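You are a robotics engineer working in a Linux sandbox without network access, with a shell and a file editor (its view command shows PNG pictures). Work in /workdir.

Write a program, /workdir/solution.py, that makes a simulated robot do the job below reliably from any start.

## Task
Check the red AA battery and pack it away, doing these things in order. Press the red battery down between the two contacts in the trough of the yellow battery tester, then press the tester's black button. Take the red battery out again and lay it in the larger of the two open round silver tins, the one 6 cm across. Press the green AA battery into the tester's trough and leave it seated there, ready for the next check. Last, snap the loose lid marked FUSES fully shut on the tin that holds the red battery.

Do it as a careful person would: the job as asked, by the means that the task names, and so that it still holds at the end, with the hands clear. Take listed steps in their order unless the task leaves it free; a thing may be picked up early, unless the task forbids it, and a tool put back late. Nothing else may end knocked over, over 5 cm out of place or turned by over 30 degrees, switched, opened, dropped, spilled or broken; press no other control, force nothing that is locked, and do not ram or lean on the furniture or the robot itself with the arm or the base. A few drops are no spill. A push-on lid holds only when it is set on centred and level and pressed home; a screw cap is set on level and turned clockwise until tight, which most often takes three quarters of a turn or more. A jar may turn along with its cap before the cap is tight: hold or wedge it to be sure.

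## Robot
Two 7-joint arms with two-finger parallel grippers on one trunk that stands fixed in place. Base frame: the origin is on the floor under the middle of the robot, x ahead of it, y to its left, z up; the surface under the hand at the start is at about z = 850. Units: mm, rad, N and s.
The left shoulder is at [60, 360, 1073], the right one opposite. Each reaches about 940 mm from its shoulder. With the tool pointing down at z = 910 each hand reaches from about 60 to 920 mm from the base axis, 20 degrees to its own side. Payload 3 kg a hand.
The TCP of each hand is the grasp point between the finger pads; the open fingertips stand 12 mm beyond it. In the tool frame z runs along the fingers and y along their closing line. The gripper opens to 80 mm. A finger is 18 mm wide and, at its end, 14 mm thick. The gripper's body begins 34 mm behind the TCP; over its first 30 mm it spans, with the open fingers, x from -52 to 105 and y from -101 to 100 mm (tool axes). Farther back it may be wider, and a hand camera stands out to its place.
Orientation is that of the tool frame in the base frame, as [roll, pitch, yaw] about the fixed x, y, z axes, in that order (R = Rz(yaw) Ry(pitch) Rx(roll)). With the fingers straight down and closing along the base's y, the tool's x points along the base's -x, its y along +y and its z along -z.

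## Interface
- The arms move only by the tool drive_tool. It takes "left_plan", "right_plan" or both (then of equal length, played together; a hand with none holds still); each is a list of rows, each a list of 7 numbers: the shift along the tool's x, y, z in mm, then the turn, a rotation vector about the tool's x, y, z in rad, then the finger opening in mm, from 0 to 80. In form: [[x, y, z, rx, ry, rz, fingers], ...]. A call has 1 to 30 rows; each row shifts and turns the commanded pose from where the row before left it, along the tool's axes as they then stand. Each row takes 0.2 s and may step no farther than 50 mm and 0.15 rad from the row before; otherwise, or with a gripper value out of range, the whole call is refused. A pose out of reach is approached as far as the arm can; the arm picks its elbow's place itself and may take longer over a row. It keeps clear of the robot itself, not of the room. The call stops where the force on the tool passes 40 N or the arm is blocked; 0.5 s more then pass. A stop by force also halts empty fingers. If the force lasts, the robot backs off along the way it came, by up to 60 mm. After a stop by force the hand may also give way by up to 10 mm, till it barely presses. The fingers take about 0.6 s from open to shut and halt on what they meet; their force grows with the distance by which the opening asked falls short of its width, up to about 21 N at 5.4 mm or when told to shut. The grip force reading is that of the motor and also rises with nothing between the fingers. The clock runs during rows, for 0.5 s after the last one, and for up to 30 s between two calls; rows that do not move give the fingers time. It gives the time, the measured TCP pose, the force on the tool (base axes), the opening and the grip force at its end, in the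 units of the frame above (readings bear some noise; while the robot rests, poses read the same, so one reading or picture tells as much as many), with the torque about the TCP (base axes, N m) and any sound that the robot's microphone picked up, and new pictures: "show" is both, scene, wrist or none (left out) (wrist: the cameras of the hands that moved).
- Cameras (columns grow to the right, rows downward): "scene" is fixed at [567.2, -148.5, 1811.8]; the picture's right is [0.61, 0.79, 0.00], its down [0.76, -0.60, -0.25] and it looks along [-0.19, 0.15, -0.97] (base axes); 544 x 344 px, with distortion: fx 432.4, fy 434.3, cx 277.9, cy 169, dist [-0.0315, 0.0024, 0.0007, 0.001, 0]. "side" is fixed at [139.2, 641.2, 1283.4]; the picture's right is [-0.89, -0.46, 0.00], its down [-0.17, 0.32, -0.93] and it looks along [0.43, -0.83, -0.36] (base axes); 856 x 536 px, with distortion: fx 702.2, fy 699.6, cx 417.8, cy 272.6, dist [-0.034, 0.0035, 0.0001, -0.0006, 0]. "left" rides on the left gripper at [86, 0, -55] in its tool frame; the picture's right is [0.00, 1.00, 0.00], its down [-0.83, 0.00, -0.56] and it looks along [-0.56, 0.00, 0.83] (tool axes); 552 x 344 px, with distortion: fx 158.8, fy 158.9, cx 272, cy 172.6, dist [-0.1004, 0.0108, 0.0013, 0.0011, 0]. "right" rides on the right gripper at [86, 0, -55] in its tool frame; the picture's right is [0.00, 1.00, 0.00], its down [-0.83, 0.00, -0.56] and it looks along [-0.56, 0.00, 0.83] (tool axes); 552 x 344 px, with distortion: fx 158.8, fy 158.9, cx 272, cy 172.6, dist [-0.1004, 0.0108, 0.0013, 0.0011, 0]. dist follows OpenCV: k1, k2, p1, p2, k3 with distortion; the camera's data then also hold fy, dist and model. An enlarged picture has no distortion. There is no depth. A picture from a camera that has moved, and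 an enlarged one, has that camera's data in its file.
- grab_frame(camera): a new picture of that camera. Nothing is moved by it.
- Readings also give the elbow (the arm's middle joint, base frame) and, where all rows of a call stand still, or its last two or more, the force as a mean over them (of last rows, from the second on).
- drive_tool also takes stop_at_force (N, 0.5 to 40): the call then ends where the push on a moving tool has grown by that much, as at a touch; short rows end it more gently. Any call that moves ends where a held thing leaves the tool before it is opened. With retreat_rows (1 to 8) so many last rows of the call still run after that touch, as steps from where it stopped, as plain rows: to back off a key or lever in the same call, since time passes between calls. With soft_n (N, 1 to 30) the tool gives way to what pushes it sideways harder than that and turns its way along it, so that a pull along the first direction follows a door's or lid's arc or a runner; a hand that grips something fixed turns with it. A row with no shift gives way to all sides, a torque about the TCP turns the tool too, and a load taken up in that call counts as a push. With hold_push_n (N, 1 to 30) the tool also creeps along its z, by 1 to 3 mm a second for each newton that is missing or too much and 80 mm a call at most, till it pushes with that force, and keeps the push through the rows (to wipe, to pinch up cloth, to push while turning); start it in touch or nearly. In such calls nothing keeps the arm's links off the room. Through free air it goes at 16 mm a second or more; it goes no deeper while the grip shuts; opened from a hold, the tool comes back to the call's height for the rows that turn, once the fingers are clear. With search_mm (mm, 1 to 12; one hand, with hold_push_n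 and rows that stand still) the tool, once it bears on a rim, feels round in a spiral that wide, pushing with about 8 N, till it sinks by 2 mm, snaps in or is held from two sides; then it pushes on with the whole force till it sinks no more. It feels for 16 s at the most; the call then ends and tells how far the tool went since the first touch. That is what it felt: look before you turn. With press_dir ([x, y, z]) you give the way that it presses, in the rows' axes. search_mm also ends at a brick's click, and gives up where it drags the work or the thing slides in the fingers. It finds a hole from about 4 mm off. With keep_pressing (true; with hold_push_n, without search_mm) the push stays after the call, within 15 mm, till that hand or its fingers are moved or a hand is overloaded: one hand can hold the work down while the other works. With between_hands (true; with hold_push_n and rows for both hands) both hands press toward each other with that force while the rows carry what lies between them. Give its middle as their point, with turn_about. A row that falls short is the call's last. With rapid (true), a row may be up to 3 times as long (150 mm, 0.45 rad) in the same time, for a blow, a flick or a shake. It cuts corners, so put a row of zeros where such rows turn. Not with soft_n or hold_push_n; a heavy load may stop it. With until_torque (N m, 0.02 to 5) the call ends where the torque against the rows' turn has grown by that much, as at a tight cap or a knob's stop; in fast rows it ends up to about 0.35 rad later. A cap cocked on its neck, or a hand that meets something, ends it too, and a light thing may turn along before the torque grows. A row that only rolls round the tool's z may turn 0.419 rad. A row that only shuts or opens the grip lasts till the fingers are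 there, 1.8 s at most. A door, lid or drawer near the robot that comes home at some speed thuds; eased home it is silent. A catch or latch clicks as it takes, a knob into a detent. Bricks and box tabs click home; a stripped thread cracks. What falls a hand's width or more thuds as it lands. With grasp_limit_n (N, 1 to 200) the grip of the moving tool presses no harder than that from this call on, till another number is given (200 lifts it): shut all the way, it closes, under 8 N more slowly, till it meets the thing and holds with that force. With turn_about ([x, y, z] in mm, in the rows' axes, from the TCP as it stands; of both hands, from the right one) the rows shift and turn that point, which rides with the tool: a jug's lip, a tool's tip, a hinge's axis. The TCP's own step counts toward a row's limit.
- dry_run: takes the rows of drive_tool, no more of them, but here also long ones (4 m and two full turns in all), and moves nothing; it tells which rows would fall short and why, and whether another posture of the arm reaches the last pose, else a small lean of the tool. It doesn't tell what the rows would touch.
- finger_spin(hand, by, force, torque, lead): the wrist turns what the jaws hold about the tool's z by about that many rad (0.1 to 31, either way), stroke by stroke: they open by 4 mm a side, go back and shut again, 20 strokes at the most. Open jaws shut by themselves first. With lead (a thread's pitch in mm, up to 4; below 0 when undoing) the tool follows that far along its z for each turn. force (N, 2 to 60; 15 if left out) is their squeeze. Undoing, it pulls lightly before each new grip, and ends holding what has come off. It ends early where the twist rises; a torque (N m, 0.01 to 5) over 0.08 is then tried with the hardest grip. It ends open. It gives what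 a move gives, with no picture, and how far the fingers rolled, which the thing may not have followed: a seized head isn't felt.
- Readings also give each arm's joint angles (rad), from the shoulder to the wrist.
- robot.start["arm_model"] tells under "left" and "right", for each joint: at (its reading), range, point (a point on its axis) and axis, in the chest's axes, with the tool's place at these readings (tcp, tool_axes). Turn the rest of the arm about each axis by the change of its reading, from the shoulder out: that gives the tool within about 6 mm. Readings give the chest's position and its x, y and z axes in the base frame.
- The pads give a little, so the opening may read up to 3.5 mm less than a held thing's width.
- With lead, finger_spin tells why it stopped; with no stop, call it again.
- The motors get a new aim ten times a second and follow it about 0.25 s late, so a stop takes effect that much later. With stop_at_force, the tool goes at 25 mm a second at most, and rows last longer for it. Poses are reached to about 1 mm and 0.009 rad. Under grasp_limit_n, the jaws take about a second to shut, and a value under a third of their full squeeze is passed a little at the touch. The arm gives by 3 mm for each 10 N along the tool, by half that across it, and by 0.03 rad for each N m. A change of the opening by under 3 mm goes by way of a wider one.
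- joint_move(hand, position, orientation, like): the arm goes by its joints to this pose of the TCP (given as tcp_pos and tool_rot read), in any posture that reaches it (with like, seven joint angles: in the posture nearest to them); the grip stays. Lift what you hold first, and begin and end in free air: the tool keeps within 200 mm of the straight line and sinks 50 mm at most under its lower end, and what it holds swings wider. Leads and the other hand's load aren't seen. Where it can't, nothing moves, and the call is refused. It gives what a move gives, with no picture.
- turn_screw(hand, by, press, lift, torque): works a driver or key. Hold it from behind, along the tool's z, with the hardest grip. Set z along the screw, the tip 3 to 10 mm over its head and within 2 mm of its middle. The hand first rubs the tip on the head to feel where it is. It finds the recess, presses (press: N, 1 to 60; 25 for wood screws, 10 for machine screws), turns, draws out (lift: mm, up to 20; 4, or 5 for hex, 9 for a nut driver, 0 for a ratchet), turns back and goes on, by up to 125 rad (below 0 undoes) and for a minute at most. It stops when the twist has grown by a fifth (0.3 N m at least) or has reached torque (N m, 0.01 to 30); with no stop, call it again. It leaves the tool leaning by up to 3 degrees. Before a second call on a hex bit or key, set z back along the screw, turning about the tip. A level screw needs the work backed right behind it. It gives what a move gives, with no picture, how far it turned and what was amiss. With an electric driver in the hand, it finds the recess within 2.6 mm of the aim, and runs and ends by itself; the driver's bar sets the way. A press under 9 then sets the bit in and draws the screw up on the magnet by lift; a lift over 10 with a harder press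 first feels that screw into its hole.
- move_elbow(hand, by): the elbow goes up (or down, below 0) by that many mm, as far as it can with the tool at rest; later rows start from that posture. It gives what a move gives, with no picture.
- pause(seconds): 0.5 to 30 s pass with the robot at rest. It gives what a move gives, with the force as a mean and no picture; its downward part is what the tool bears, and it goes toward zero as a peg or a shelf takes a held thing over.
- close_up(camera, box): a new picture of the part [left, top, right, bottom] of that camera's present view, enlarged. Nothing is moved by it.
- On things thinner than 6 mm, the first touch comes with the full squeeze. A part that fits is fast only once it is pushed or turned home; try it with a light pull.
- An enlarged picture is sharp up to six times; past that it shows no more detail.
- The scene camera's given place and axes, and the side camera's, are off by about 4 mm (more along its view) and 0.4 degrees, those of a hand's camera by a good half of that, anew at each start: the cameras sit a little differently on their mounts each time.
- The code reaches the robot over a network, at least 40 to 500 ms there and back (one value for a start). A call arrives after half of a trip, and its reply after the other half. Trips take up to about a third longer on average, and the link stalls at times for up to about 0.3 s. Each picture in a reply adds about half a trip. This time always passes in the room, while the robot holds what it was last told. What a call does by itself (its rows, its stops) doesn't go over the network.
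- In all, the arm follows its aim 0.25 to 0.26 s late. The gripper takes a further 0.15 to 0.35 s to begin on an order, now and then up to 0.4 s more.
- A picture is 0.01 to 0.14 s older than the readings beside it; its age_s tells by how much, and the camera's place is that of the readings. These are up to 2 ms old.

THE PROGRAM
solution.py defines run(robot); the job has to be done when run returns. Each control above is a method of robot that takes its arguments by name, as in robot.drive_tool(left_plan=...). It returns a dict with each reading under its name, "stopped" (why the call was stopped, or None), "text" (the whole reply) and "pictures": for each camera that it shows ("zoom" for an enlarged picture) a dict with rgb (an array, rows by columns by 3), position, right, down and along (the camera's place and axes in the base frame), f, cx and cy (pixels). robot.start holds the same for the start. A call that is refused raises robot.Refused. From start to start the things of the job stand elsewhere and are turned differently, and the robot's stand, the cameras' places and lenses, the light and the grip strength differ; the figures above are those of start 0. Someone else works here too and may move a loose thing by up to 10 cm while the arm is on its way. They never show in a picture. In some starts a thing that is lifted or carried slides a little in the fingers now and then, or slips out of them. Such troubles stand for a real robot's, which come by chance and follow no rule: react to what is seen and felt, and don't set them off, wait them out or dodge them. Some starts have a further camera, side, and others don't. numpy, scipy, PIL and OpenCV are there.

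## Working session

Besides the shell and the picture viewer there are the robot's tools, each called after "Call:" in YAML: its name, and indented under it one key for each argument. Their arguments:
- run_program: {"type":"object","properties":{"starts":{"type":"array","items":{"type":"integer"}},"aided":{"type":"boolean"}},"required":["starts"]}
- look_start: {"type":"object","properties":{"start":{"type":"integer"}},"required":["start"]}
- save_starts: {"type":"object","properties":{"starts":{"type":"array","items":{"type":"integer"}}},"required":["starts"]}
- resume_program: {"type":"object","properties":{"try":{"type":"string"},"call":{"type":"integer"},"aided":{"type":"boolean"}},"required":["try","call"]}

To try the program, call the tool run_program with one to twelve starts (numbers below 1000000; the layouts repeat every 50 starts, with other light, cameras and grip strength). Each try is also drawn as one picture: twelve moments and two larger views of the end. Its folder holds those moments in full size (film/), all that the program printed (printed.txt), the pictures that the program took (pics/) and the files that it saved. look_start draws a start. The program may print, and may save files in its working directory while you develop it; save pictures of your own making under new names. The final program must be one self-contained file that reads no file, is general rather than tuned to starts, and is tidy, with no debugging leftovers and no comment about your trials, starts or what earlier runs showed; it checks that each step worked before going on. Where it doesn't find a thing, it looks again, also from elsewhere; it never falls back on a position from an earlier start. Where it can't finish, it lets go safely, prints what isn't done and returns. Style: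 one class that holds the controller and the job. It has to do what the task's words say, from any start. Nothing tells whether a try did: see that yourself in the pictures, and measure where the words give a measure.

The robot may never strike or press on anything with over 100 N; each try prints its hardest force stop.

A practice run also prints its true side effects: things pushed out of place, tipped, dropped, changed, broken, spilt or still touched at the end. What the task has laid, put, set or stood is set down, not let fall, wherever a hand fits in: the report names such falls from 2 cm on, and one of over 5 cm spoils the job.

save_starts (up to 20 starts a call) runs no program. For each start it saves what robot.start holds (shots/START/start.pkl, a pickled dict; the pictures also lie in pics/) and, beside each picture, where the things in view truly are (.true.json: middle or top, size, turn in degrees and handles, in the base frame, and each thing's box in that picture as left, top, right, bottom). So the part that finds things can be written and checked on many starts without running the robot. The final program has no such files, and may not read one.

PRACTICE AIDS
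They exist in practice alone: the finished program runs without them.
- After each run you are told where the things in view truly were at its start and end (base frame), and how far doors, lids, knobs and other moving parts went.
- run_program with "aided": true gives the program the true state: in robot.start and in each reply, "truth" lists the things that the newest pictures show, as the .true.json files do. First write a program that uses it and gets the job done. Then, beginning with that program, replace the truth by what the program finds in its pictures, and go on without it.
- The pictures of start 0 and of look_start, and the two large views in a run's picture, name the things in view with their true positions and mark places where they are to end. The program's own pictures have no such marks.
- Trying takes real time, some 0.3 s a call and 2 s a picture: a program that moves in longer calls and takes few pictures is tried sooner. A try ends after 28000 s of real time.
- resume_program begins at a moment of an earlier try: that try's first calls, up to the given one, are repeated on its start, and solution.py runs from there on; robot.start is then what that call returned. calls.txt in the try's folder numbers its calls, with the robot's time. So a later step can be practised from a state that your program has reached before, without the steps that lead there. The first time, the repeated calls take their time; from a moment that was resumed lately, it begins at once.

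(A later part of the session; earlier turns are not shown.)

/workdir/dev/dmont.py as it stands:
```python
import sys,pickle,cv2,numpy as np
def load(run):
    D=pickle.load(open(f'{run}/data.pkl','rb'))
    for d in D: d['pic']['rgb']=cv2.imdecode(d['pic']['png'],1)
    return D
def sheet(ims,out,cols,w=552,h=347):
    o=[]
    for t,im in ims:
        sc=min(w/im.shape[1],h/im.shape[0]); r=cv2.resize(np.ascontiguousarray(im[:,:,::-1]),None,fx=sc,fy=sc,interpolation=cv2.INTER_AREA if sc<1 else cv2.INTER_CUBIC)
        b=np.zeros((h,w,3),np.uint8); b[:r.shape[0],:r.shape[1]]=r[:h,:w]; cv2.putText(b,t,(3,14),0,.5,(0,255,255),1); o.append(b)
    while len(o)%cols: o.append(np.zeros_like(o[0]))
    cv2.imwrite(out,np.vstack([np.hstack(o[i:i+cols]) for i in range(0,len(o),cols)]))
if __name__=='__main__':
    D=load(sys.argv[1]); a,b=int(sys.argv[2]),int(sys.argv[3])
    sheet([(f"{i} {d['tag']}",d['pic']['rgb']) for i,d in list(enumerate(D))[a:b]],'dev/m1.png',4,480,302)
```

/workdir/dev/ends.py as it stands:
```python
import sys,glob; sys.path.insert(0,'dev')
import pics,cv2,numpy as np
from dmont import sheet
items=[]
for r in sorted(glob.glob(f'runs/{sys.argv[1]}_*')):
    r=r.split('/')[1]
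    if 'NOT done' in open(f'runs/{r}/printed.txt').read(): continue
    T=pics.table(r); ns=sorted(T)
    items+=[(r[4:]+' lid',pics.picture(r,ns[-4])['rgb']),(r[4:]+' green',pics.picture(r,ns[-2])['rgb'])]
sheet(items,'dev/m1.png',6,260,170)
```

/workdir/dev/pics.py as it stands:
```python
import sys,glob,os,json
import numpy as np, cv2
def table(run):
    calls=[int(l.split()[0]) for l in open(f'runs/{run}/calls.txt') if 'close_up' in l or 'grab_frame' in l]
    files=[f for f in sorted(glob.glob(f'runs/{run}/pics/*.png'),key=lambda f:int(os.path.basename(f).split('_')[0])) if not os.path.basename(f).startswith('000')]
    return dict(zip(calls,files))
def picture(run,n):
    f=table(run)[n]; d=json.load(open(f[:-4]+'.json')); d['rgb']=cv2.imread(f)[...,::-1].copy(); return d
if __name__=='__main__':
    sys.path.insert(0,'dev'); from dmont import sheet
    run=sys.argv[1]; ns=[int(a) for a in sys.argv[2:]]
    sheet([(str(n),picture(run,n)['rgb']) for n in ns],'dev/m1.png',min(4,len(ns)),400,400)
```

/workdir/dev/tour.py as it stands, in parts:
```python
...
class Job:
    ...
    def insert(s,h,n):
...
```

View /workdir/dev/m1.png

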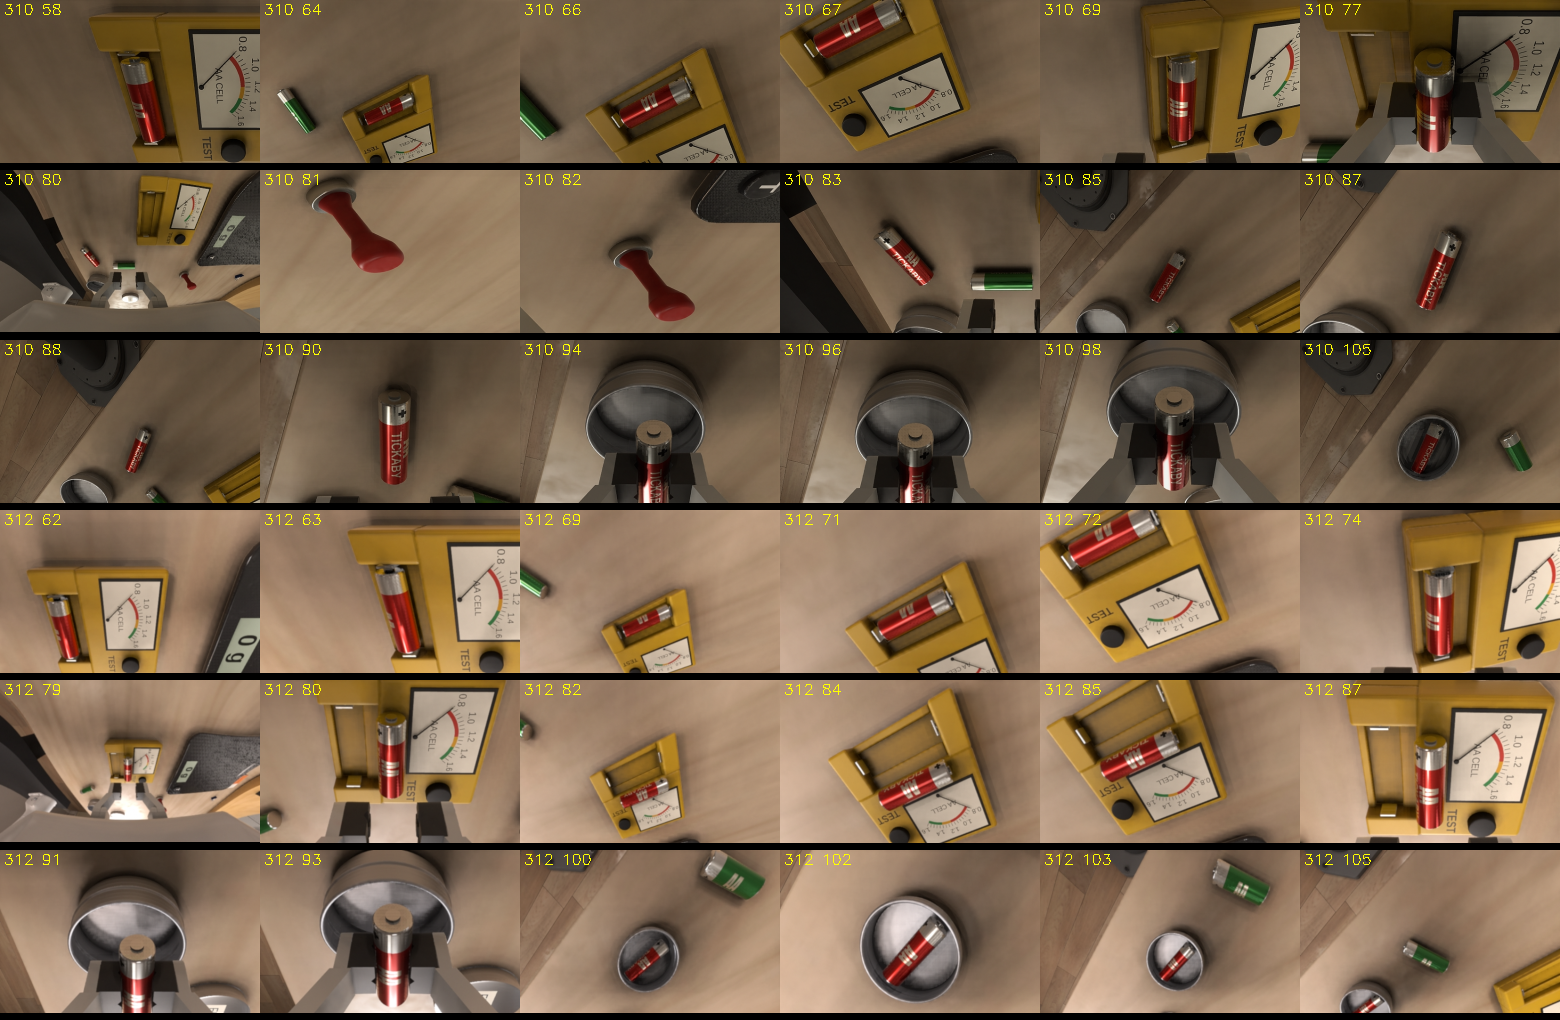

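Call:
run_program:
  starts: [320,321,322,323,324,325,326,327,328,329]

```text
start 320: the program ran to its end; ended at 220 s after 160 calls; force stops 0; side effects: none; picture: runs/045_start320/film.png
truly, at the start (base frame, mm): aa battery middle [592.0, 284.0, 857.0], turned -68.0 degrees; cell tester trough top [611.0, 70.0, 862.0], turned -90.0 degrees; cell tester test button middle [665.0, 39.0, 876.0], slid to -0.0 (shut 0.0, open 5.0); fuse tin middle [506.0, -169.0, 862.0], turned 105.0 degrees; aa battery middle [525.0, -28.0, 857.0], turned -94.0 degrees; fuse tin lid middle [590.0, -210.0, 856.0], turned -90.0 degrees; cell tester spring contact middle [611.0, 100.0, 869.0], slid to -0.0 (shut 0.0, open 1.0); cell tester middle [644.0, 70.0, 862.0], turned -90.0 degrees; pick-up magnet middle [740.0, -80.0, 872.0], turned -90.0 degrees; aa battery middle [737.0, 350.0, 857.0], turned -82.0 degrees; kitchen scale tare button middle [764.0, -5.0, 869.0], slid to -0.0 (shut 0.0, open 2.0)
truly, at the end (base frame, mm): aa battery middle [513.0, -167.0, 861.0], turned -88.0 degrees; cell tester trough top [613.0, 70.0, 862.0], turned -90.0 degrees; cell tester test button middle [666.0, 39.0, 876.0], slid to -0.0 (shut 0.0, open 5.0); fuse tin middle [514.0, -166.0, 862.0], turned 106.0 degrees; aa battery middle [614.0, 69.0, 869.0], turned -90.0 degrees; paint brush middle [580.0, 750.0, 788.0], turned -86.0 degrees
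truly, parts that move: cell tester test button slides from 0 (shut) to 5 (open) mm: -0 at the start, -0 to 5 on the way, -0 at the end; cell tester spring contact slides from 0 (shut) to 1 (open) mm: -0 at the start, -0 to 0.2 on the way, -0 at the end; kitchen scale tare button slides from 0 (shut) to 2 (open) mm: -0 at the start, -0 to -0 on the way, -0 at the end; cell tester plunger contact slides from 0 (shut) to 7 (open) mm: 0 at the start, 0 to 5.2 on the way, 0 at the end; blue binder clip jaw turns from 0 (shut) to 38 (open) degrees: -0 at the start, -0 to -0 on the way, -0 at the end; top right parts cabinet drawer slides from 0 (shut) to 125 (open) mm: 0 at the start, 0 to 0 on the way, 0 at the end; middle right parts cabinet drawer slides from 0 (shut) to 125 (open) mm: 0 at the start, 0 to 0 on the way, 0 at the end
Done: seat the red battery in the tester and press the button
Done: lay the red battery in the large tin
Done: seat the green battery in the tester
Done: snap the lid shut on the tin
Done: confirm that the green battery is still seated

start 321: the program ran to its end; ended at 240 s after 169 calls; force stops 1, the hardest at 40 N; side effects: none; picture: runs/045_start321/film.png
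truly, at the start (base frame, mm): aa battery middle [549.0, 185.0, 857.0], turned 31.0 degrees; cell tester trough top [561.0, 20.0, 862.0], turned -90.0 degrees; cell tester test button middle [615.0, -11.0, 876.0], slid to -0.0 (shut 0.0, open 5.0); fuse tin middle [442.0, -214.0, 862.0], turned -83.0 degrees; aa battery middle [480.0, -60.0, 857.0], turned -90.0 degrees; fuse tin lid middle [540.0, -260.0, 856.0], turned -90.0 degrees; cell tester plunger contact middle [561.0, -12.0, 869.0], slid to 0.0 (shut 0.0, open 7.0); cell tester middle [594.0, 20.0, 862.0], turned -90.0 degrees; pick-up magnet middle [690.0, -130.0, 872.0], turned -90.0 degrees; kitchen scale tare button middle [714.0, -55.0, 869.0], slid to -0.0 (shut 0.0, open 2.0); silver disc tin middle [787.0, -478.0, 871.0], turned -90.0 degrees; aa battery middle [687.0, 300.0, 857.0], turned -82.0 degrees; kitchen scale middle [800.0, 0.0, 859.0], turned -90.0 degrees
truly, at the end (base frame, mm): aa battery middle [447.0, -210.0, 861.0], turned 89.0 degrees; cell tester trough top [563.0, 20.0, 862.0], turned -90.0 degrees; cell tester test button middle [616.0, -12.0, 876.0], slid to -0.0 (shut 0.0, open 5.0); fuse tin middle [449.0, -210.0, 862.0], turned -83.0 degrees; aa battery middle [565.0, 19.0, 869.0], turned -90.0 degrees; paint brush middle [530.0, 700.0, 788.0], turned -86.0 degrees; fuse tin lid middle [449.0, -210.0, 871.0], turned -85.0 degrees; glass bowl middle [749.0, -684.0, 890.0], turned -90.0 degrees
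truly, parts that move: cell tester test button slides from 0 (shut) to 5 (open) mm: -0 at the start, -0 to 5 on the way, -0 at the end; cell tester plunger contact slides from 0 (shut) to 7 (open) mm: 0 at the start, 0 to 5.2 on the way, 0 at the end; kitchen scale tare button slides from 0 (shut) to 2 (open) mm: -0 at the start, -0 to -0 on the way, -0 at the end; cell tester spring contact slides from 0 (shut) to 1 (open) mm: -0 at the start, -0 to 0.2 on the way, -0 at the end
Done: seat the red battery in the tester and press the button
Setback: red: slipped out of the fingers
Done: lay the red battery in the large tin
Done: seat the green battery in the tester
Done: snap the lid shut on the tin
Done: confirm that the green battery is still seated

start 322: the program ran to its end; ended at 236 s after 163 calls; force stops 0; side effects: none; picture: runs/045_start322/film.png
truly, at the start (base frame, mm): aa battery middle [647.0, 140.0, 857.0], turned 63.0 degrees; cell tester trough top [661.0, 20.0, 862.0], turned -90.0 degrees; cell tester test button middle [715.0, -11.0, 876.0], slid to -0.0 (shut 0.0, open 5.0); fuse tin middle [532.0, -167.0, 862.0], turned 167.0 degrees; aa battery middle [568.0, -62.0, 857.0], turned 120.0 degrees; cell tester spring contact middle [661.0, 50.0, 869.0], slid to -0.0 (shut 0.0, open 1.0); cell tester middle [694.0, 20.0, 862.0], turned -90.0 degrees; cell tester plunger contact middle [661.0, -12.0, 869.0], slid to 0.0 (shut 0.0, open 7.0); aa battery middle [787.0, 300.0, 857.0], turned -82.0 degrees; kitchen scale tare button middle [814.0, -55.0, 869.0], slid to -0.0 (shut 0.0, open 2.0); kitchen scale middle [900.0, 0.0, 859.0], turned -90.0 degrees; fuse tin lid middle [640.0, -260.0, 856.0], turned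 -90.0 degrees; pick-up magnet middle [790.0, -130.0, 872.0], turned -90.0 degrees; steel parts dish middle [975.0, 185.0, 871.0], turned -90.0 degrees; screw tin lid middle [930.0, 325.0, 867.0], turned -90.0 degrees; screw tin middle [930.0, 325.0, 861.0], turned -90.0 degrees
truly, at the end (base frame, mm): aa battery middle [540.0, -163.0, 861.0], turned 90.0 degrees; cell tester trough top [662.0, 20.0, 862.0], turned -90.0 degrees; cell tester test button middle [716.0, -11.0, 876.0], slid to -0.0 (shut 0.0, open 5.0); fuse tin middle [540.0, -164.0, 862.0], turned 167.0 degrees; aa battery middle [663.0, 19.0, 869.0], turned 90.0 degrees; paint brush middle [630.0, 700.0, 788.0], turned -86.0 degrees
truly, parts that move: cell tester test button slides from 0 (shut) to 5 (open) mm: -0 at the start, -0 to 5 on the way, -0 at the end; cell tester spring contact slides from 0 (shut) to 1 (open) mm: -0 at the start, -0 to 0.2 on the way, -0 at the end; cell tester plunger contact slides from 0 (shut) to 7 (open) mm: 0 at the start, 0 to 5.2 on the way, 0 at the end; kitchen scale tare button slides from 0 (shut) to 2 (open) mm: -0 at the start, -0 to -0 on the way, -0 at the end; blue binder clip jaw turns from 0 (shut) to 38 (open) degrees: -0 at the start, -0 to -0 on the way, -0 at the end
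Done: seat the red battery in the tester and press the button
Done: lay the red battery in the large tin
Done: seat the green battery in the tester
Done: snap the lid shut on the tin
Done: confirm that the green battery is still seated

start 323: the program ran to its end; ended at 211 s after 145 calls; force stops 0; side effects: none; picture: runs/045_start323/film.png
truly, at the start (base frame, mm): aa battery middle [603.0, 361.0, 857.0], turned -62.0 degrees; cell tester trough top [611.0, 120.0, 862.0], turned -90.0 degrees; cell tester test button middle [665.0, 89.0, 876.0], slid to -0.0 (shut 0.0, open 5.0); fuse tin middle [628.0, 2.0, 862.0], turned 86.0 degrees; aa battery middle [530.0, 40.0, 857.0], turned -90.0 degrees; cell tester middle [644.0, 120.0, 862.0], turned -90.0 degrees; fuse tin lid middle [590.0, -160.0, 856.0], turned -90.0 degrees; pick-up magnet middle [740.0, -30.0, 872.0], turned -90.0 degrees; kitchen scale tare button middle [764.0, 45.0, 869.0], slid to -0.0 (shut 0.0, open 2.0); aa battery middle [737.0, 400.0, 857.0], turned -82.0 degrees; silver disc tin middle [837.0, -378.0, 871.0], turned -90.0 degrees
truly, at the end (base frame, mm): aa battery middle [633.0, -4.0, 861.0], turned -91.0 degrees; cell tester trough top [613.0, 120.0, 862.0], turned -90.0 degrees; cell tester test button middle [666.0, 89.0, 876.0], slid to -0.0 (shut 0.0, open 5.0); fuse tin middle [635.0, -4.0, 862.0], turned 86.0 degrees; aa battery middle [613.0, 120.0, 869.0], turned -90.0 degrees; paint brush middle [580.0, 800.0, 788.0], turned -86.0 degrees; aa battery middle [737.0, 400.0, 857.0], turned -82.0 degrees
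truly, parts that move: cell tester test button slides from 0 (shut) to 5 (open) mm: -0 at the start, -0 to 5 on the way, -0 at the end; kitchen scale tare button slides from 0 (shut) to 2 (open) mm: -0 at the start, -0 to -0 on the way, -0 at the end; cell tester spring contact slides from 0 (shut) to 1 (open) mm: -0 at the start, -0 to 0.2 on the way, -0 at the end; cell tester plunger contact slides from 0 (shut) to 7 (open) mm: 0 at the start, 0 to 5.2 on the way, 0 at the end; top right parts cabinet drawer slides from 0 (shut) to 125 (open) mm: 0 at the start, 0 to 0 on the way, 0 at the end; middle right parts cabinet drawer slides from 0 (shut) to 125 (open) mm: 0 at the start, 0 to 0 on the way, 0 at the end; bottom right parts cabinet drawer slides from 0 (shut) to 125 (open) mm: 0 at the start, 0 to 0 on the way, 0 at the end; blue binder clip jaw turns from 0 (shut) to 38 (open) degrees: -0 at the start, -0 to -0 on the way, -0 at the end
Done: seat the red battery in the tester and press the button
Done: lay the red battery in the large tin
Done: seat the green battery in the tester
Done: snap the lid shut on the tin
Done: confirm that the green battery is still seated

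start 324: the program ran to its end; ended at 213 s after 160 calls; force stops 0; side effects: none; picture: runs/045_start324/film.png
truly, at the start (base frame, mm): aa battery middle [555.0, 262.0, 857.0], turned -97.0 degrees; cell tester trough top [561.0, 70.0, 862.0], turned -90.0 degrees; cell tester test button middle [615.0, 39.0, 876.0], slid to -0.0 (shut 0.0, open 5.0); fuse tin middle [654.0, -259.0, 862.0], turned -1.0 degrees; aa battery middle [509.0, 6.0, 857.0], turned -112.0 degrees; cell tester middle [594.0, 70.0, 862.0], turned -90.0 degrees; cell tester plunger contact middle [561.0, 38.0, 869.0], slid to 0.0 (shut 0.0, open 7.0); fuse tin lid middle [540.0, -210.0, 856.0], turned -90.0 degrees; kitchen scale tare button middle [714.0, -5.0, 869.0], slid to -0.0 (shut 0.0, open 2.0); aa battery middle [687.0, 350.0, 857.0], turned -82.0 degrees; kitchen scale middle [800.0, 50.0, 859.0], turned -90.0 degrees; pick-up magnet middle [690.0, -80.0, 872.0], turned -90.0 degrees; steel parts dish middle [875.0, 235.0, 871.0], turned -90.0 degrees; screw tin lid middle [830.0, 375.0, 867.0], turned -90.0 degrees; screw tin middle [830.0, 375.0, 861.0], turned -90.0 degrees
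truly, at the end (base frame, mm): aa battery middle [658.0, -258.0, 861.0], turned -92.0 degrees; cell tester trough top [562.0, 70.0, 862.0], turned -91.0 degrees; cell tester test button middle [616.0, 39.0, 876.0], slid to -0.0 (shut 0.0, open 5.0); fuse tin middle [661.0, -259.0, 862.0], turned -2.0 degrees; aa battery middle [564.0, 71.0, 869.0], turned -91.0 degrees; paint brush middle [530.0, 750.0, 788.0], turned -86.0 degrees; glass bowl middle [749.0, -634.0, 890.0], turned -90.0 degrees; aa battery middle [687.0, 350.0, 857.0], turned -82.0 degrees
truly, parts that move: cell tester test button slides from 0 (shut) to 5 (open) mm: -0 at the start, -0 to 5 on the way, -0 at the end; cell tester plunger contact slides from 0 (shut) to 7 (open) mm: 0 at the start, 0 to 5.2 on the way, 0 at the end; kitchen scale tare button slides from 0 (shut) to 2 (open) mm: -0 at the start, -0 to -0 on the way, -0 at the end; cell tester spring contact slides from 0 (shut) to 1 (open) mm: -0 at the start, -0 to 0.2 on the way, -0 at the end; blue binder clip jaw turns from 0 (shut) to 38 (open) degrees: -0 at the start, -0 to -0 on the way, -0 at the end; blue binder clip lever turns from 0 (shut) to 160 (open) degrees: -0 at the start, -0 to -0 on the way, -0 at the end; blue binder clip lever turns from 0 (shut) to 160 (open) degrees: -0 at the start, -0 to -0 on the way, -0 at the end
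Done: seat the red battery in the tester and press the button
Done: lay the red battery in the large tin
Done: seat the green battery in the tester
Done: snap the lid shut on the tin
Done: confirm that the green battery is still seated

start 325: the program ran to its end; ended at 195 s after 151 calls; force stops 0; side effects: none; picture: runs/045_start325/film.png
truly, at the start (base frame, mm): aa battery middle [622.0, 330.0, 857.0], turned -43.0 degrees; cell tester trough top [611.0, 120.0, 862.0], turned -90.0 degrees; cell tester test button middle [665.0, 89.0, 876.0], slid to -0.0 (shut 0.0, open 5.0); fuse tin middle [490.0, -207.0, 862.0], turned 60.0 degrees; aa battery middle [559.0, 51.0, 857.0], turned 7.0 degrees; cell tester plunger contact middle [611.0, 88.0, 869.0], slid to 0.0 (shut 0.0, open 7.0); cell tester middle [644.0, 120.0, 862.0], turned -90.0 degrees; fuse tin lid middle [590.0, -160.0, 856.0], turned -90.0 degrees; aa battery middle [737.0, 400.0, 857.0], turned -82.0 degrees; kitchen scale tare button middle [764.0, 45.0, 869.0], slid to -0.0 (shut 0.0, open 2.0); pick-up magnet middle [740.0, -30.0, 872.0], turned -90.0 degrees; kitchen scale middle [850.0, 100.0, 859.0], turned -90.0 degrees; silver disc tin middle [837.0, -378.0, 871.0], turned -90.0 degrees
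truly, at the end (base frame, mm): aa battery middle [493.0, -214.0, 861.0], turned -91.0 degrees; cell tester trough top [613.0, 119.0, 862.0], turned -90.0 degrees; cell tester test button middle [666.0, 88.0, 876.0], slid to -0.0 (shut 0.0, open 5.0); fuse tin middle [494.0, -215.0, 862.0], turned 59.0 degrees; aa battery middle [615.0, 118.0, 869.0], turned -90.0 degrees; fuse tin lid middle [494.0, -215.0, 871.0], turned -99.0 degrees; paint brush middle [580.0, 800.0, 788.0], turned -86.0 degrees; aa battery middle [737.0, 400.0, 857.0], turned -82.0 degrees
truly, parts that move: cell tester test button slides from 0 (shut) to 5 (open) mm: -0 at the start, -0 to 5 on the way, -0 at the end; cell tester plunger contact slides from 0 (shut) to 7 (open) mm: 0 at the start, 0 to 5.2 on the way, 0 at the end; kitchen scale tare button slides from 0 (shut) to 2 (open) mm: -0 at the start, -0 to -0 on the way, -0 at the end; cell tester spring contact slides from 0 (shut) to 1 (open) mm: -0 at the start, -0 to 0.2 on the way, -0 at the end; top right parts cabinet drawer slides from 0 (shut) to 125 (open) mm: 0 at the start, 0 to 0 on the way, 0 at the end
Done: seat the red battery in the tester and press the button
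Done: lay the red battery in the large tin
Done: seat the green battery in the tester
Done: snap the lid shut on the tin
Done: confirm that the green battery is still seated

start 326: the program ran to its end; ended at 241 s after 178 calls; force stops 0; side effects: none; picture: runs/045_start326/film.png
truly, at the start (base frame, mm): aa battery middle [595.0, 236.0, 857.0], turned -124.0 degrees; cell tester trough top [611.0, 20.0, 862.0], turned -90.0 degrees; cell tester test button middle [665.0, -11.0, 876.0], slid to -0.0 (shut 0.0, open 5.0); fuse tin middle [690.0, -246.0, 862.0], turned -85.0 degrees; aa battery middle [537.0, -75.0, 857.0], turned -172.0 degrees; cell tester spring contact middle [611.0, 50.0, 869.0], slid to -0.0 (shut 0.0, open 1.0); cell tester middle [644.0, 20.0, 862.0], turned -90.0 degrees; fuse tin lid middle [590.0, -260.0, 856.0], turned -90.0 degrees; kitchen scale tare button middle [764.0, -55.0, 869.0], slid to -0.0 (shut 0.0, open 2.0); aa battery middle [737.0, 300.0, 857.0], turned -82.0 degrees; kitchen scale middle [850.0, 0.0, 859.0], turned -90.0 degrees; pick-up magnet middle [740.0, -130.0, 872.0], turned -90.0 degrees; steel parts dish middle [925.0, 185.0, 871.0], turned -90.0 degrees; screw tin lid middle [880.0, 325.0, 867.0], turned -90.0 degrees; screw tin middle [880.0, 325.0, 861.0], turned -90.0 degrees
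truly, at the end (base frame, mm): aa battery middle [697.0, -247.0, 861.0], turned -92.0 degrees; cell tester trough top [612.0, 19.0, 862.0], turned -91.0 degrees; cell tester test button middle [665.0, -13.0, 876.0], slid to -0.0 (shut 0.0, open 5.0); fuse tin middle [699.0, -246.0, 862.0], turned -86.0 degrees; aa battery middle [611.0, 18.0, 869.0], turned -90.0 degrees; paint brush middle [580.0, 700.0, 788.0], turned -86.0 degrees
truly, parts that move: cell tester test button slides from 0 (shut) to 5 (open) mm: -0 at the start, -0 to 5 on the way, -0 at the end; cell tester spring contact slides from 0 (shut) to 1 (open) mm: -0 at the start, -0 to 0.2 on the way, -0 at the end; kitchen scale tare button slides from 0 (shut) to 2 (open) mm: -0 at the start, -0 to -0 on the way, -0 at the end; cell tester plunger contact slides from 0 (shut) to 7 (open) mm: 0 at the start, 0 to 5.2 on the way, 0 at the end; blue binder clip jaw turns from 0 (shut) to 38 (open) degrees: -0 at the start, -0 to -0 on the way, -0 at the end; blue binder clip lever turns from 0 (shut) to 160 (open) degrees: -0 at the start, -0 to -0 on the way, -0 at the end; blue binder clip lever turns from 0 (shut) to 160 (open) degrees: -0 at the start, -0 to -0 on the way, -0 at the end; blue binder clip lever turns from 0 (shut) to 160 (open) degrees: -0 at the start, -0 to -0 on the way, -0 at the end
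Setback: red: slipped out of the fingers
Done: seat the red battery in the tester and press the button
Done: lay the red battery in the large tin
Done: seat the green battery in the tester
Done: snap the lid shut on the tin
Done: confirm that the green battery is still seated

start 327: the program ran to its end; ended at 280 s after 184 calls; force stops 0; side effects: none; picture: runs/045_start327/film.png
truly, at the start (base frame, mm): aa battery middle [544.0, 270.0, 857.0], turned -156.0 degrees; cell tester trough top [561.0, 20.0, 862.0], turned -90.0 degrees; cell tester test button middle [615.0, -11.0, 876.0], slid to -0.0 (shut 0.0, open 5.0); fuse tin middle [575.0, -84.0, 862.0], turned 39.0 degrees; aa battery middle [480.0, -60.0, 857.0], turned -90.0 degrees; fuse tin lid middle [540.0, -260.0, 856.0], turned -90.0 degrees; pick-up magnet middle [690.0, -130.0, 872.0], turned -90.0 degrees; cell tester spring contact middle [561.0, 50.0, 869.0], slid to -0.0 (shut 0.0, open 1.0); kitchen scale tare button middle [714.0, -55.0, 869.0], slid to -0.0 (shut 0.0, open 2.0); cell tester middle [594.0, 20.0, 862.0], turned -90.0 degrees; aa battery middle [687.0, 300.0, 857.0], turned -82.0 degrees; silver disc tin middle [787.0, -478.0, 871.0], turned -90.0 degrees; kitchen scale middle [800.0, 0.0, 859.0], turned -90.0 degrees
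truly, at the end (base frame, mm): aa battery middle [579.0, -90.0, 861.0], turned 87.0 degrees; cell tester trough top [563.0, 19.0, 862.0], turned -90.0 degrees; cell tester test button middle [616.0, -12.0, 876.0], slid to -0.0 (shut 0.0, open 5.0); fuse tin middle [581.0, -90.0, 862.0], turned 38.0 degrees; aa battery middle [565.0, 19.0, 869.0], turned -90.0 degrees; paint brush middle [530.0, 700.0, 788.0], turned -86.0 degrees; glass bowl middle [749.0, -684.0, 890.0], turned -90.0 degrees
truly, parts that move: cell tester test button slides from 0 (shut) to 5 (open) mm: -0 at the start, -0 to 5 on the way, -0 at the end; cell tester spring contact slides from 0 (shut) to 1 (open) mm: -0 at the start, -0 to 0.2 on the way, -0 at the end; kitchen scale tare button slides from 0 (shut) to 2 (open) mm: -0 at the start, -0 to -0 on the way, -0 at the end; cell tester plunger contact slides from 0 (shut) to 7 (open) mm: 0 at the start, 0 to 5.2 on the way, 0 at the end; top right parts cabinet drawer slides from 0 (shut) to 125 (open) mm: 0 at the start, 0 to 0 on the way, 0 at the end; middle right parts cabinet drawer slides from 0 (shut) to 125 (open) mm: 0 at the start, 0 to 0 on the way, 0 at the end
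Setback: red: slipped out of the fingers
Done: seat the red battery in the tester and press the button
Setback: red: slipped out of the fingers
Done: lay the red battery in the large tin
Done: seat the green battery in the tester
Done: snap the lid shut on the tin
Done: confirm that the green battery is still seated

start 328: the program ran to its end; ended at 227 s after 164 calls; force stops 0; side effects: none; picture: runs/045_start328/film.png
truly, at the start (base frame, mm): aa battery middle [585.0, 217.0, 857.0], turned -47.0 degrees; cell tester trough top [611.0, 20.0, 862.0], turned -90.0 degrees; cell tester test button middle [665.0, -11.0, 876.0], slid to -0.0 (shut 0.0, open 5.0); fuse tin middle [635.0, -345.0, 862.0], turned 165.0 degrees; aa battery middle [564.0, -77.0, 857.0], turned -152.0 degrees; cell tester spring contact middle [611.0, 50.0, 869.0], slid to -0.0 (shut 0.0, open 1.0); cell tester middle [644.0, 20.0, 862.0], turned -90.0 degrees; fuse tin lid middle [590.0, -260.0, 856.0], turned -90.0 degrees; aa battery middle [737.0, 300.0, 857.0], turned -82.0 degrees; kitchen scale tare button middle [764.0, -55.0, 869.0], slid to -0.0 (shut 0.0, open 2.0); pick-up magnet middle [740.0, -130.0, 872.0], turned -90.0 degrees; kitchen scale middle [850.0, 0.0, 859.0], turned -90.0 degrees; steel parts dish middle [925.0, 185.0, 871.0], turned -90.0 degrees; screw tin lid middle [880.0, 325.0, 867.0], turned -90.0 degrees; screw tin middle [880.0, 325.0, 861.0], turned -90.0 degrees
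truly, at the end (base frame, mm): aa battery middle [644.0, -345.0, 861.0], turned -91.0 degrees; cell tester trough top [612.0, 20.0, 862.0], turned -90.0 degrees; cell tester test button middle [666.0, -11.0, 876.0], slid to -0.0 (shut 0.0, open 5.0); fuse tin middle [643.0, -344.0, 862.0], turned 163.0 degrees; aa battery middle [612.0, 21.0, 869.0], turned -90.0 degrees; paint brush middle [580.0, 700.0, 788.0], turned -86.0 degrees; fuse tin lid middle [643.0, -345.0, 871.0], turned -99.0 degrees
truly, parts that move: cell tester test button slides from 0 (shut) to 5 (open) mm: -0 at the start, -0 to 5 on the way, -0 at the end; cell tester spring contact slides from 0 (shut) to 1 (open) mm: -0 at the start, -0 to 0.2 on the way, -0 at the end; kitchen scale tare button slides from 0 (shut) to 2 (open) mm: -0 at the start, -0 to -0 on the way, -0 at the end; cell tester plunger contact slides from 0 (shut) to 7 (open) mm: 0 at the start, 0 to 5.2 on the way, 0 at the end; small binder clip jaw turns from 0 (shut) to 38 (open) degrees: -0 at the start, -0 to -0 on the way, -0 at the end; blue binder clip jaw turns from 0 (shut) to 38 (open) degrees: -0 at the start, -0 to -0 on the way, -0 at the end; blue binder clip lever turns from 0 (shut) to 160 (open) degrees: -0 at the start, -0 to -0 on the way, -0 at the end; blue binder clip lever turns from 0 (shut) to 160 (open) degrees: -0 at the start, -0 to -0 on the way, -0 at the end
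Done: seat the red battery in the tester and press the button
Done: lay the red battery in the large tin
Done: seat the green battery in the tester
Done: snap the lid shut on the tin
Done: confirm that the green battery is still seated

start 329: the program ran to its end; ended at 243 s after 159 calls; force stops 0; side effects: none; picture: runs/045_start329/film.png
truly, at the start (base frame, mm): aa battery middle [655.0, 202.0, 857.0], turned -153.0 degrees; cell tester trough top [661.0, 120.0, 862.0], turned -90.0 degrees; cell tester test button middle [715.0, 89.0, 876.0], slid to -0.0 (shut 0.0, open 5.0); fuse tin middle [728.0, -193.0, 862.0], turned 42.0 degrees; aa battery middle [622.0, 34.0, 857.0], turned -11.0 degrees; cell tester spring contact middle [661.0, 150.0, 869.0], slid to -0.0 (shut 0.0, open 1.0); cell tester middle [694.0, 120.0, 862.0], turned -90.0 degrees; fuse tin lid middle [640.0, -160.0, 856.0], turned -90.0 degrees; kitchen scale tare button middle [814.0, 45.0, 869.0], slid to -0.0 (shut 0.0, open 2.0); pick-up magnet middle [790.0, -30.0, 872.0], turned -90.0 degrees; aa battery middle [787.0, 400.0, 857.0], turned -82.0 degrees
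truly, at the end (base frame, mm): aa battery middle [733.0, -191.0, 861.0], turned 90.0 degrees; cell tester trough top [659.0, 119.0, 862.0], turned -89.0 degrees; cell tester test button middle [713.0, 89.0, 876.0], slid to -0.0 (shut 0.0, open 5.0); fuse tin middle [735.0, -191.0, 862.0], turned 41.0 degrees; aa battery middle [661.0, 119.0, 869.0], turned -89.0 degrees; paint brush middle [630.0, 800.0, 788.0], turned -86.0 degrees
truly, parts that move: cell tester test button slides from 0 (shut) to 5 (open) mm: -0 at the start, -0 to 5 on the way, -0 at the end; cell tester spring contact slides from 0 (shut) to 1 (open) mm: -0 at the start, -0 to 0.2 on the way, -0 at the end; kitchen scale tare button slides from 0 (shut) to 2 (open) mm: -0 at the start, -0 to -0 on the way, -0 at the end; cell tester plunger contact slides from 0 (shut) to 7 (open) mm: 0 at the start, 0 to 5.1 on the way, 0 at the end; blue binder clip jaw turns from 0 (shut) to 38 (open) degrees: -0 at the start, -0 to -0 on the way, -0 at the end
Done: seat the red battery in the tester and press the button
Done: lay the red battery in the large tin
Done: seat the green battery in the tester
Done: snap the lid shut on the tin
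Done: confirm that the green battery is still seated
```

```bash
cd /workdir && python3 dev/ends.py 045 && cp dev/m1.png dev/m2.png; cat runs/045_start321/calls.txt | tr '\n' ';'; echo; ls runs/045_start321; python3 - <<'E'
import sys; sys.path.insert(0,'dev')
import pics
from dmont import sheet
r='045_start321'
T=pics.table(r)
ns=[n for n in sorted(T) if 50<=n][:42]
sheet([(str(n),pics.picture(r,n)['rgb']) for n in ns],'dev/m1.png',7,230,160)
E
```

```text
1 0.1 s grab_frame;2 0.6 s close_up;3 2.1 s close_up;4 3.5 s close_up;5 4.5 s grab_frame;6 4.9 s close_up;7 5.6 s grab_frame;8 6.0 s close_up;9 6.8 s grab_frame;10 7.6 s close_up;11 9.1 s grab_frame;12 9.6 s close_up;13 10.0 s close_up;14 10.2 s close_up;15 10.5 s grab_frame;16 11.0 s close_up;17 11.2 s close_up;18 11.5 s grab_frame;19 12.0 s close_up;20 13.4 s close_up;21 13.7 s grab_frame;22 14.2 s close_up;23 16.6 s drive_tool;24 18.0 s drive_tool;25 18.1 s close_up;26 21.7 s drive_tool;27 21.8 s close_up;28 24.1 s drive_tool;29 24.3 s close_up;30 27.0 s drive_tool;31 27.1 s close_up;32 32.5 s drive_tool;33 35.4 s drive_tool;34 36.7 s drive_tool;35 38.5 s drive_tool;36 38.7 s close_up;37 40.7 s drive_tool;38 40.8 s close_up;39 45.4 s drive_tool;40 45.5 s close_up;41 50.5 s drive_tool;42 51.7 s drive_tool;43 55.7 s drive_tool;44 55.9 s close_up;45 57.0 s drive_tool;46 57.1 s close_up;47 58.3 s drive_tool;48 60.7 s drive_tool;49 61.7 s drive_tool;50 63.2 s drive_tool;51 64.6 s drive_tool;52 66.2 s drive_tool;53 66.4 s close_up;54 66.6 s close_up;55 68.0 s drive_tool;56 70.2 s drive_tool;57 72.6 s drive_tool;58 74.1 s drive_tool;59 75.1 s drive_tool;60 76.9 s drive_tool;61 77.0 s close_up;62 77.2 s close_up;63 78.8 s drive_tool;64 82.0 s drive_tool;65 83.5 s drive_tool;66 84.5 s drive_tool;67 87.0 s drive_tool;68 87.1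 s close_up;69 89.1 s drive_tool;70 89.2 s close_up;71 89.5 s close_up;72 92.5 s drive_tool;73 92.6 s close_up;74 97.4 s drive_tool;75 98.7 s drive_tool;76 100.2 s drive_tool;77 101.7 s drive_tool;78 101.9 s grab_frame;79 102.3 s close_up;80 105.4 s drive_tool;81 105.5 s close_up;82 107.5 s drive_tool;83 107.6 s close_up;84 108.0 s close_up;85 110.5 s drive_tool;86 110.7 s close_up;87 115.7 s drive_tool;88 116.9 s drive_tool;89 121.0 s drive_tool;90 121.1 s close_up;91 122.2 s drive_tool;92 122.4 s close_up;93 123.5 s drive_tool;94 126.9 s drive_tool;95 127.9 s drive_tool;96 129.2 s drive_tool;97 130.6 s drive_tool;98 132.7 s drive_tool;99 132.8 s close_up;100 135.1 s drive_tool;101 135.2 s close_up;102 135.5 s close_up;103 137.2 s drive_tool;104 137.3 s close_up;105 139.4 s drive_tool;106 139.6 s close_up;107 142.0 s drive_tool;108 142.1 s close_up;109 147.1 s drive_tool;110 148.5 s drive_tool;111 151.6 s drive_tool;112 151.7 s close_up;113 152.8 s drive_tool;114 153.0 s close_up;115 154.2 s drive_tool;116 156.4 s drive_tool;117 157.4 s drive_tool;118 158.5 s drive_tool;119 160.0 s drive_tool;120 161.6 s drive_tool;121 161.7 s close_up;122 162.0 s close_up;123 163.4 s drive_tool;124 165.7 s drive_tool;125 168.2 s drive_tool;126 169.4 s drive_tool;127 170.5 s drive_tool;128 174.5 s drive_tool;129 175.6 s drive_tool;130 179.4 s drive_tool;131 179.6 s close_up;132 182.4 s drive_tool;133 182.5 s close_up;134 184.9 s drive_tool;135 185.0 s close_up;136 187.7 s drive_tool;137 187.8 s close_up;138 192.9 s drive_tool;139 193.0 s close_up;140 194.5 s drive_tool;141 194.8 s close_up;142 196.4 s drive_tool;143 196.6 s close_up;144 201.7 s drive_tool;145 203.4 s drive_tool;146 205.9 s drive_tool;147 206.0 s close_up;148 206.2 s close_up;149 207.8 s drive_tool;150 208.0 s close_up;151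 212.8 s drive_tool;152 214.7 s drive_tool;153 216.4 s drive_tool;154 217.9 s drive_tool;155 219.3 s drive_tool;156 219.5 s close_up;157 220.9 s drive_tool;158 221.1 s close_up;159 222.8 s drive_tool;160 224.6 s drive_tool;161 228.2 s drive_tool;162 229.7 s drive_tool;163 230.7 s drive_tool;164 233.2 s drive_tool;165 233.3 s close_up;166 235.1 s drive_tool;167 235.3 s close_up;168 235.6 s close_up;169 239.7 s drive_tool;
calls.txt
film
film.png
pics
printed.txt
solution.py
```

View /workdir/dev/m2.png

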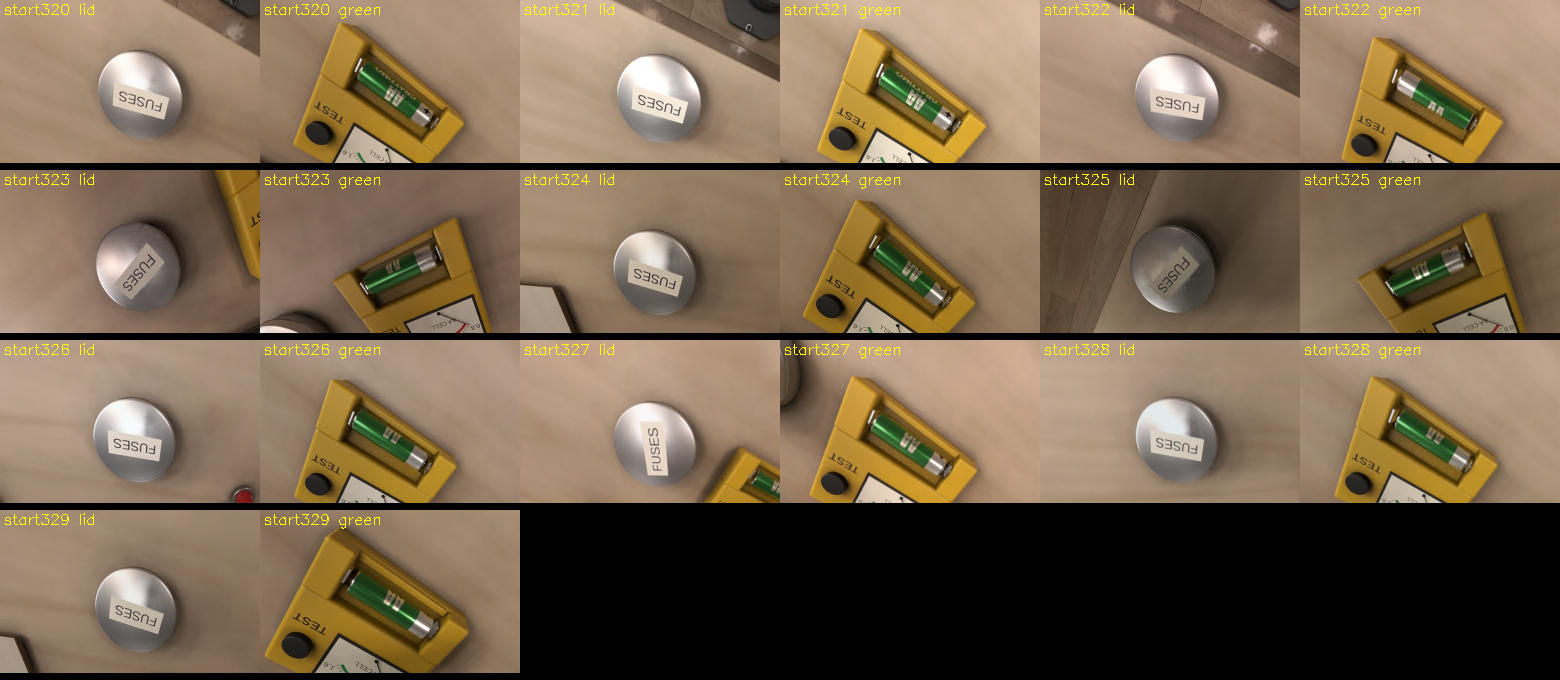

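View /workdir/dev/m1.png

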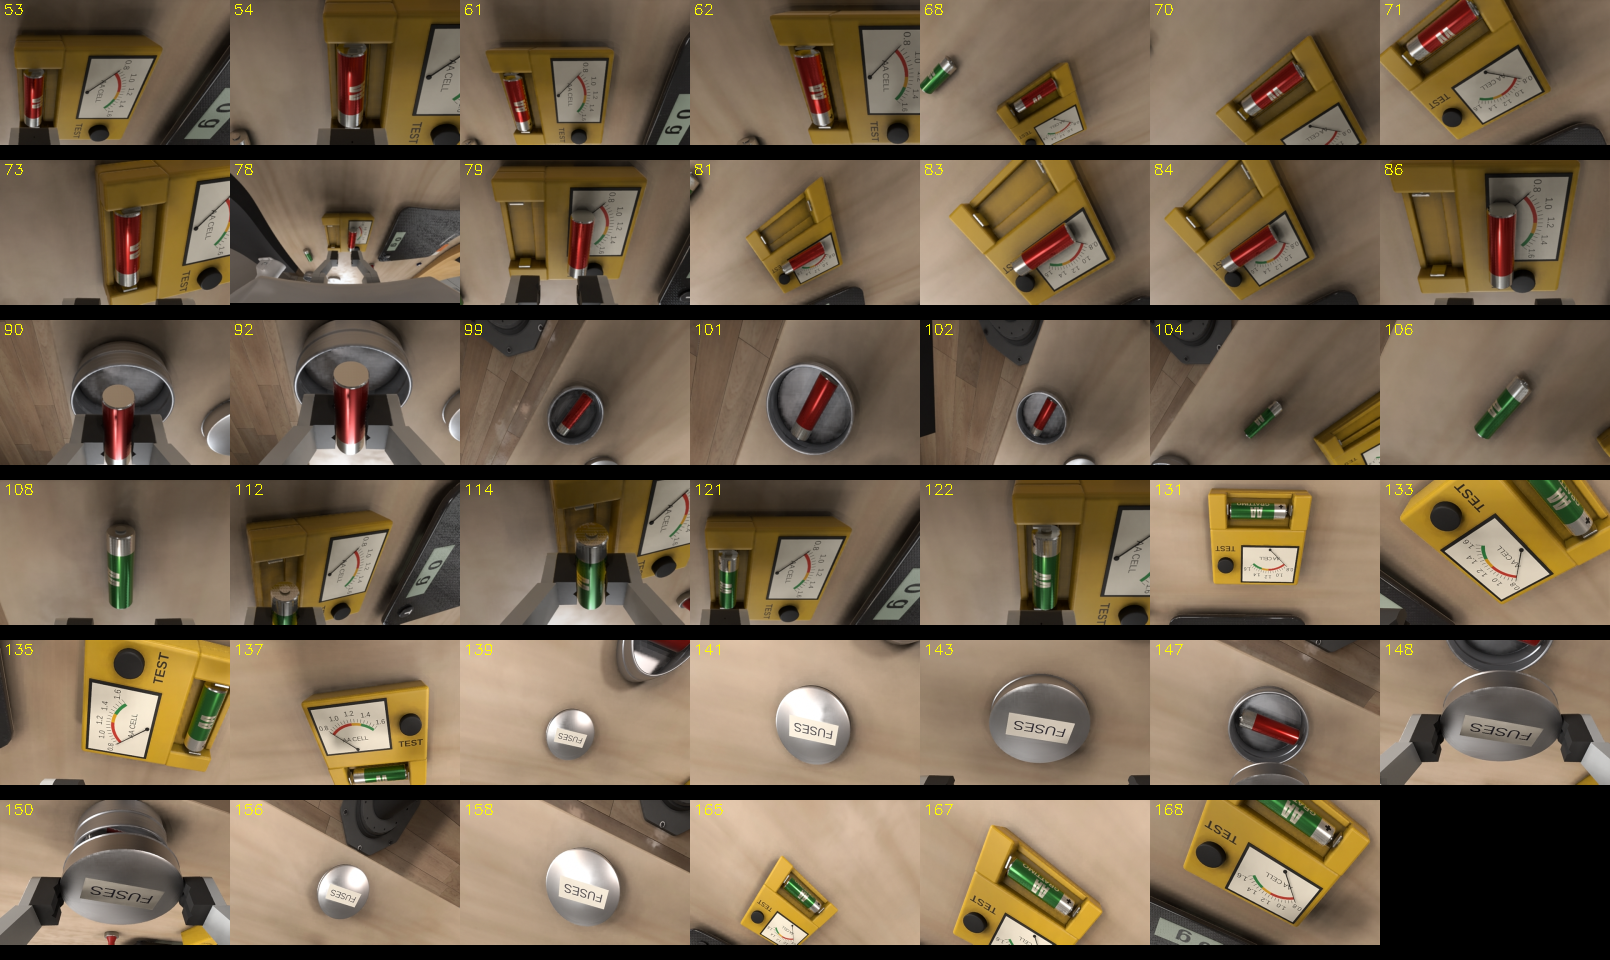

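```bash
cd /workdir && cat > solution.py <<'E'
def run(robot):
    print(robot.start["stopped"])
    print(robot.start["text"][:900])
E
```

```text
(no output)
```

Call:
resume_program:
  try: "045_start321"
  call: 77

```text
start 321: the program ran to its end; ended at 102 s after 0 calls; force stops 1, the hardest at 40 N; side effects: none; picture: runs/046_start321/film.png
truly, at the start (base frame, mm): aa battery middle [549.0, 185.0, 857.0], turned 31.0 degrees; cell tester trough top [561.0, 20.0, 862.0], turned -90.0 degrees; cell tester test button middle [615.0, -11.0, 876.0], slid to -0.0 (shut 0.0, open 5.0); fuse tin middle [442.0, -214.0, 862.0], turned -83.0 degrees; aa battery middle [480.0, -60.0, 857.0], turned -90.0 degrees; fuse tin lid middle [540.0, -260.0, 856.0], turned -90.0 degrees; cell tester plunger contact middle [561.0, -12.0, 869.0], slid to 0.0 (shut 0.0, open 7.0); cell tester middle [594.0, 20.0, 862.0], turned -90.0 degrees; pick-up magnet middle [690.0, -130.0, 872.0], turned -90.0 degrees; kitchen scale tare button middle [714.0, -55.0, 869.0], slid to -0.0 (shut 0.0, open 2.0); silver disc tin middle [787.0, -478.0, 871.0], turned -90.0 degrees; aa battery middle [687.0, 300.0, 857.0], turned -82.0 degrees; kitchen scale middle [800.0, 0.0, 859.0], turned -90.0 degrees
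truly, at the end (base frame, mm): aa battery middle [603.0, 19.0, 881.0], turned 89.0 degrees; cell tester trough top [563.0, 20.0, 862.0], turned -90.0 degrees; cell tester test button middle [616.0, -11.0, 876.0], slid to -0.0 (shut 0.0, open 5.0); fuse tin middle [442.0, -214.0, 862.0], turned -83.0 degrees; aa battery middle [480.0, -60.0, 857.0], turned -90.0 degrees; cell tester middle [595.0, 20.0, 862.0], turned -90.0 degrees; cell tester plunger contact middle [562.0, -12.0, 869.0], slid to 0.0 (shut 0.0, open 7.0); kitchen scale tare button middle [714.0, -55.0, 869.0], slid to -0.0 (shut 0.0, open 2.0); pick-up magnet middle [690.0, -130.0, 872.0], turned -90.0 degrees; kitchen scale middle [800.0, 0.0, 859.0], turned -90.0 degrees; fuse tin lid middle [540.0, -260.0, 856.0], turned -90.0 degrees; aa battery middle [687.0, 300.0, 857.0], turned -82.0 degrees; steel parts dish middle [875.0, 185.0, 871.0], turned -90.0 degrees; eraser middle [935.0, -55.0, 856.0], turned -82.0 degrees; screw tin lid middle [830.0, 325.0, 867.0], turned -90.0 degrees; blue binder clip middle [933.0, -160.0, 854.0], turned -150.0 degrees
truly, parts that move: cell tester test button slides from 0 (shut) to 5 (open) mm: -0 at the start, -0 to 5 on the way, -0 at the end; cell tester plunger contact slides from 0 (shut) to 7 (open) mm: 0 at the start, 0 to 5.2 on the way, 0 at the end; kitchen scale tare button slides from 0 (shut) to 2 (open) mm: -0 at the start, -0 to -0 on the way, -0 at the end
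None
time: 101.7
left_tcp_pos: [587.9, 20.1, 922.7]
left_tool_rot: [3.128, 0.003, 1.566]
left_force: [-0.1, 0.2, -0.3]
left_torque: [0.0, -0.01, -0.02]
left_width: 19.9
left_grasp_force: 0.1
left_joint angles: [0.351, 0.417, 0.237, 1.915, -0.138, 0.812, -0.913]
left_elbow: [242.0, 274.2, 1326.9]
right_tcp_pos: [389.1, -560.3, 1090.9]
right_tool_rot: [-3.141, 0.0, -3.141]
right_force: [0.0, 0.0, 0.1]
right_torque: [0.01, 0.03, -0.01]
right_width: 80.3
right_grasp_force: 0.1
right_joint angles: [-0.183, -0.548, -0.326, 2.531, -0.185, 1.143, -0.387]
right_elbow: [-43.8, -371.3, 1382.4]
left joints allow a turn about the tool's z of: [3.142, -3.665]
chest position: [0.1, -0.1, 1072.8]
chest axes: [[1.0, 0.0, 0.0], [0.0, 1.0, 0.0], [0.0, 0.0, 1.0]]
stops so far: 1, the hardest at 40 N
```

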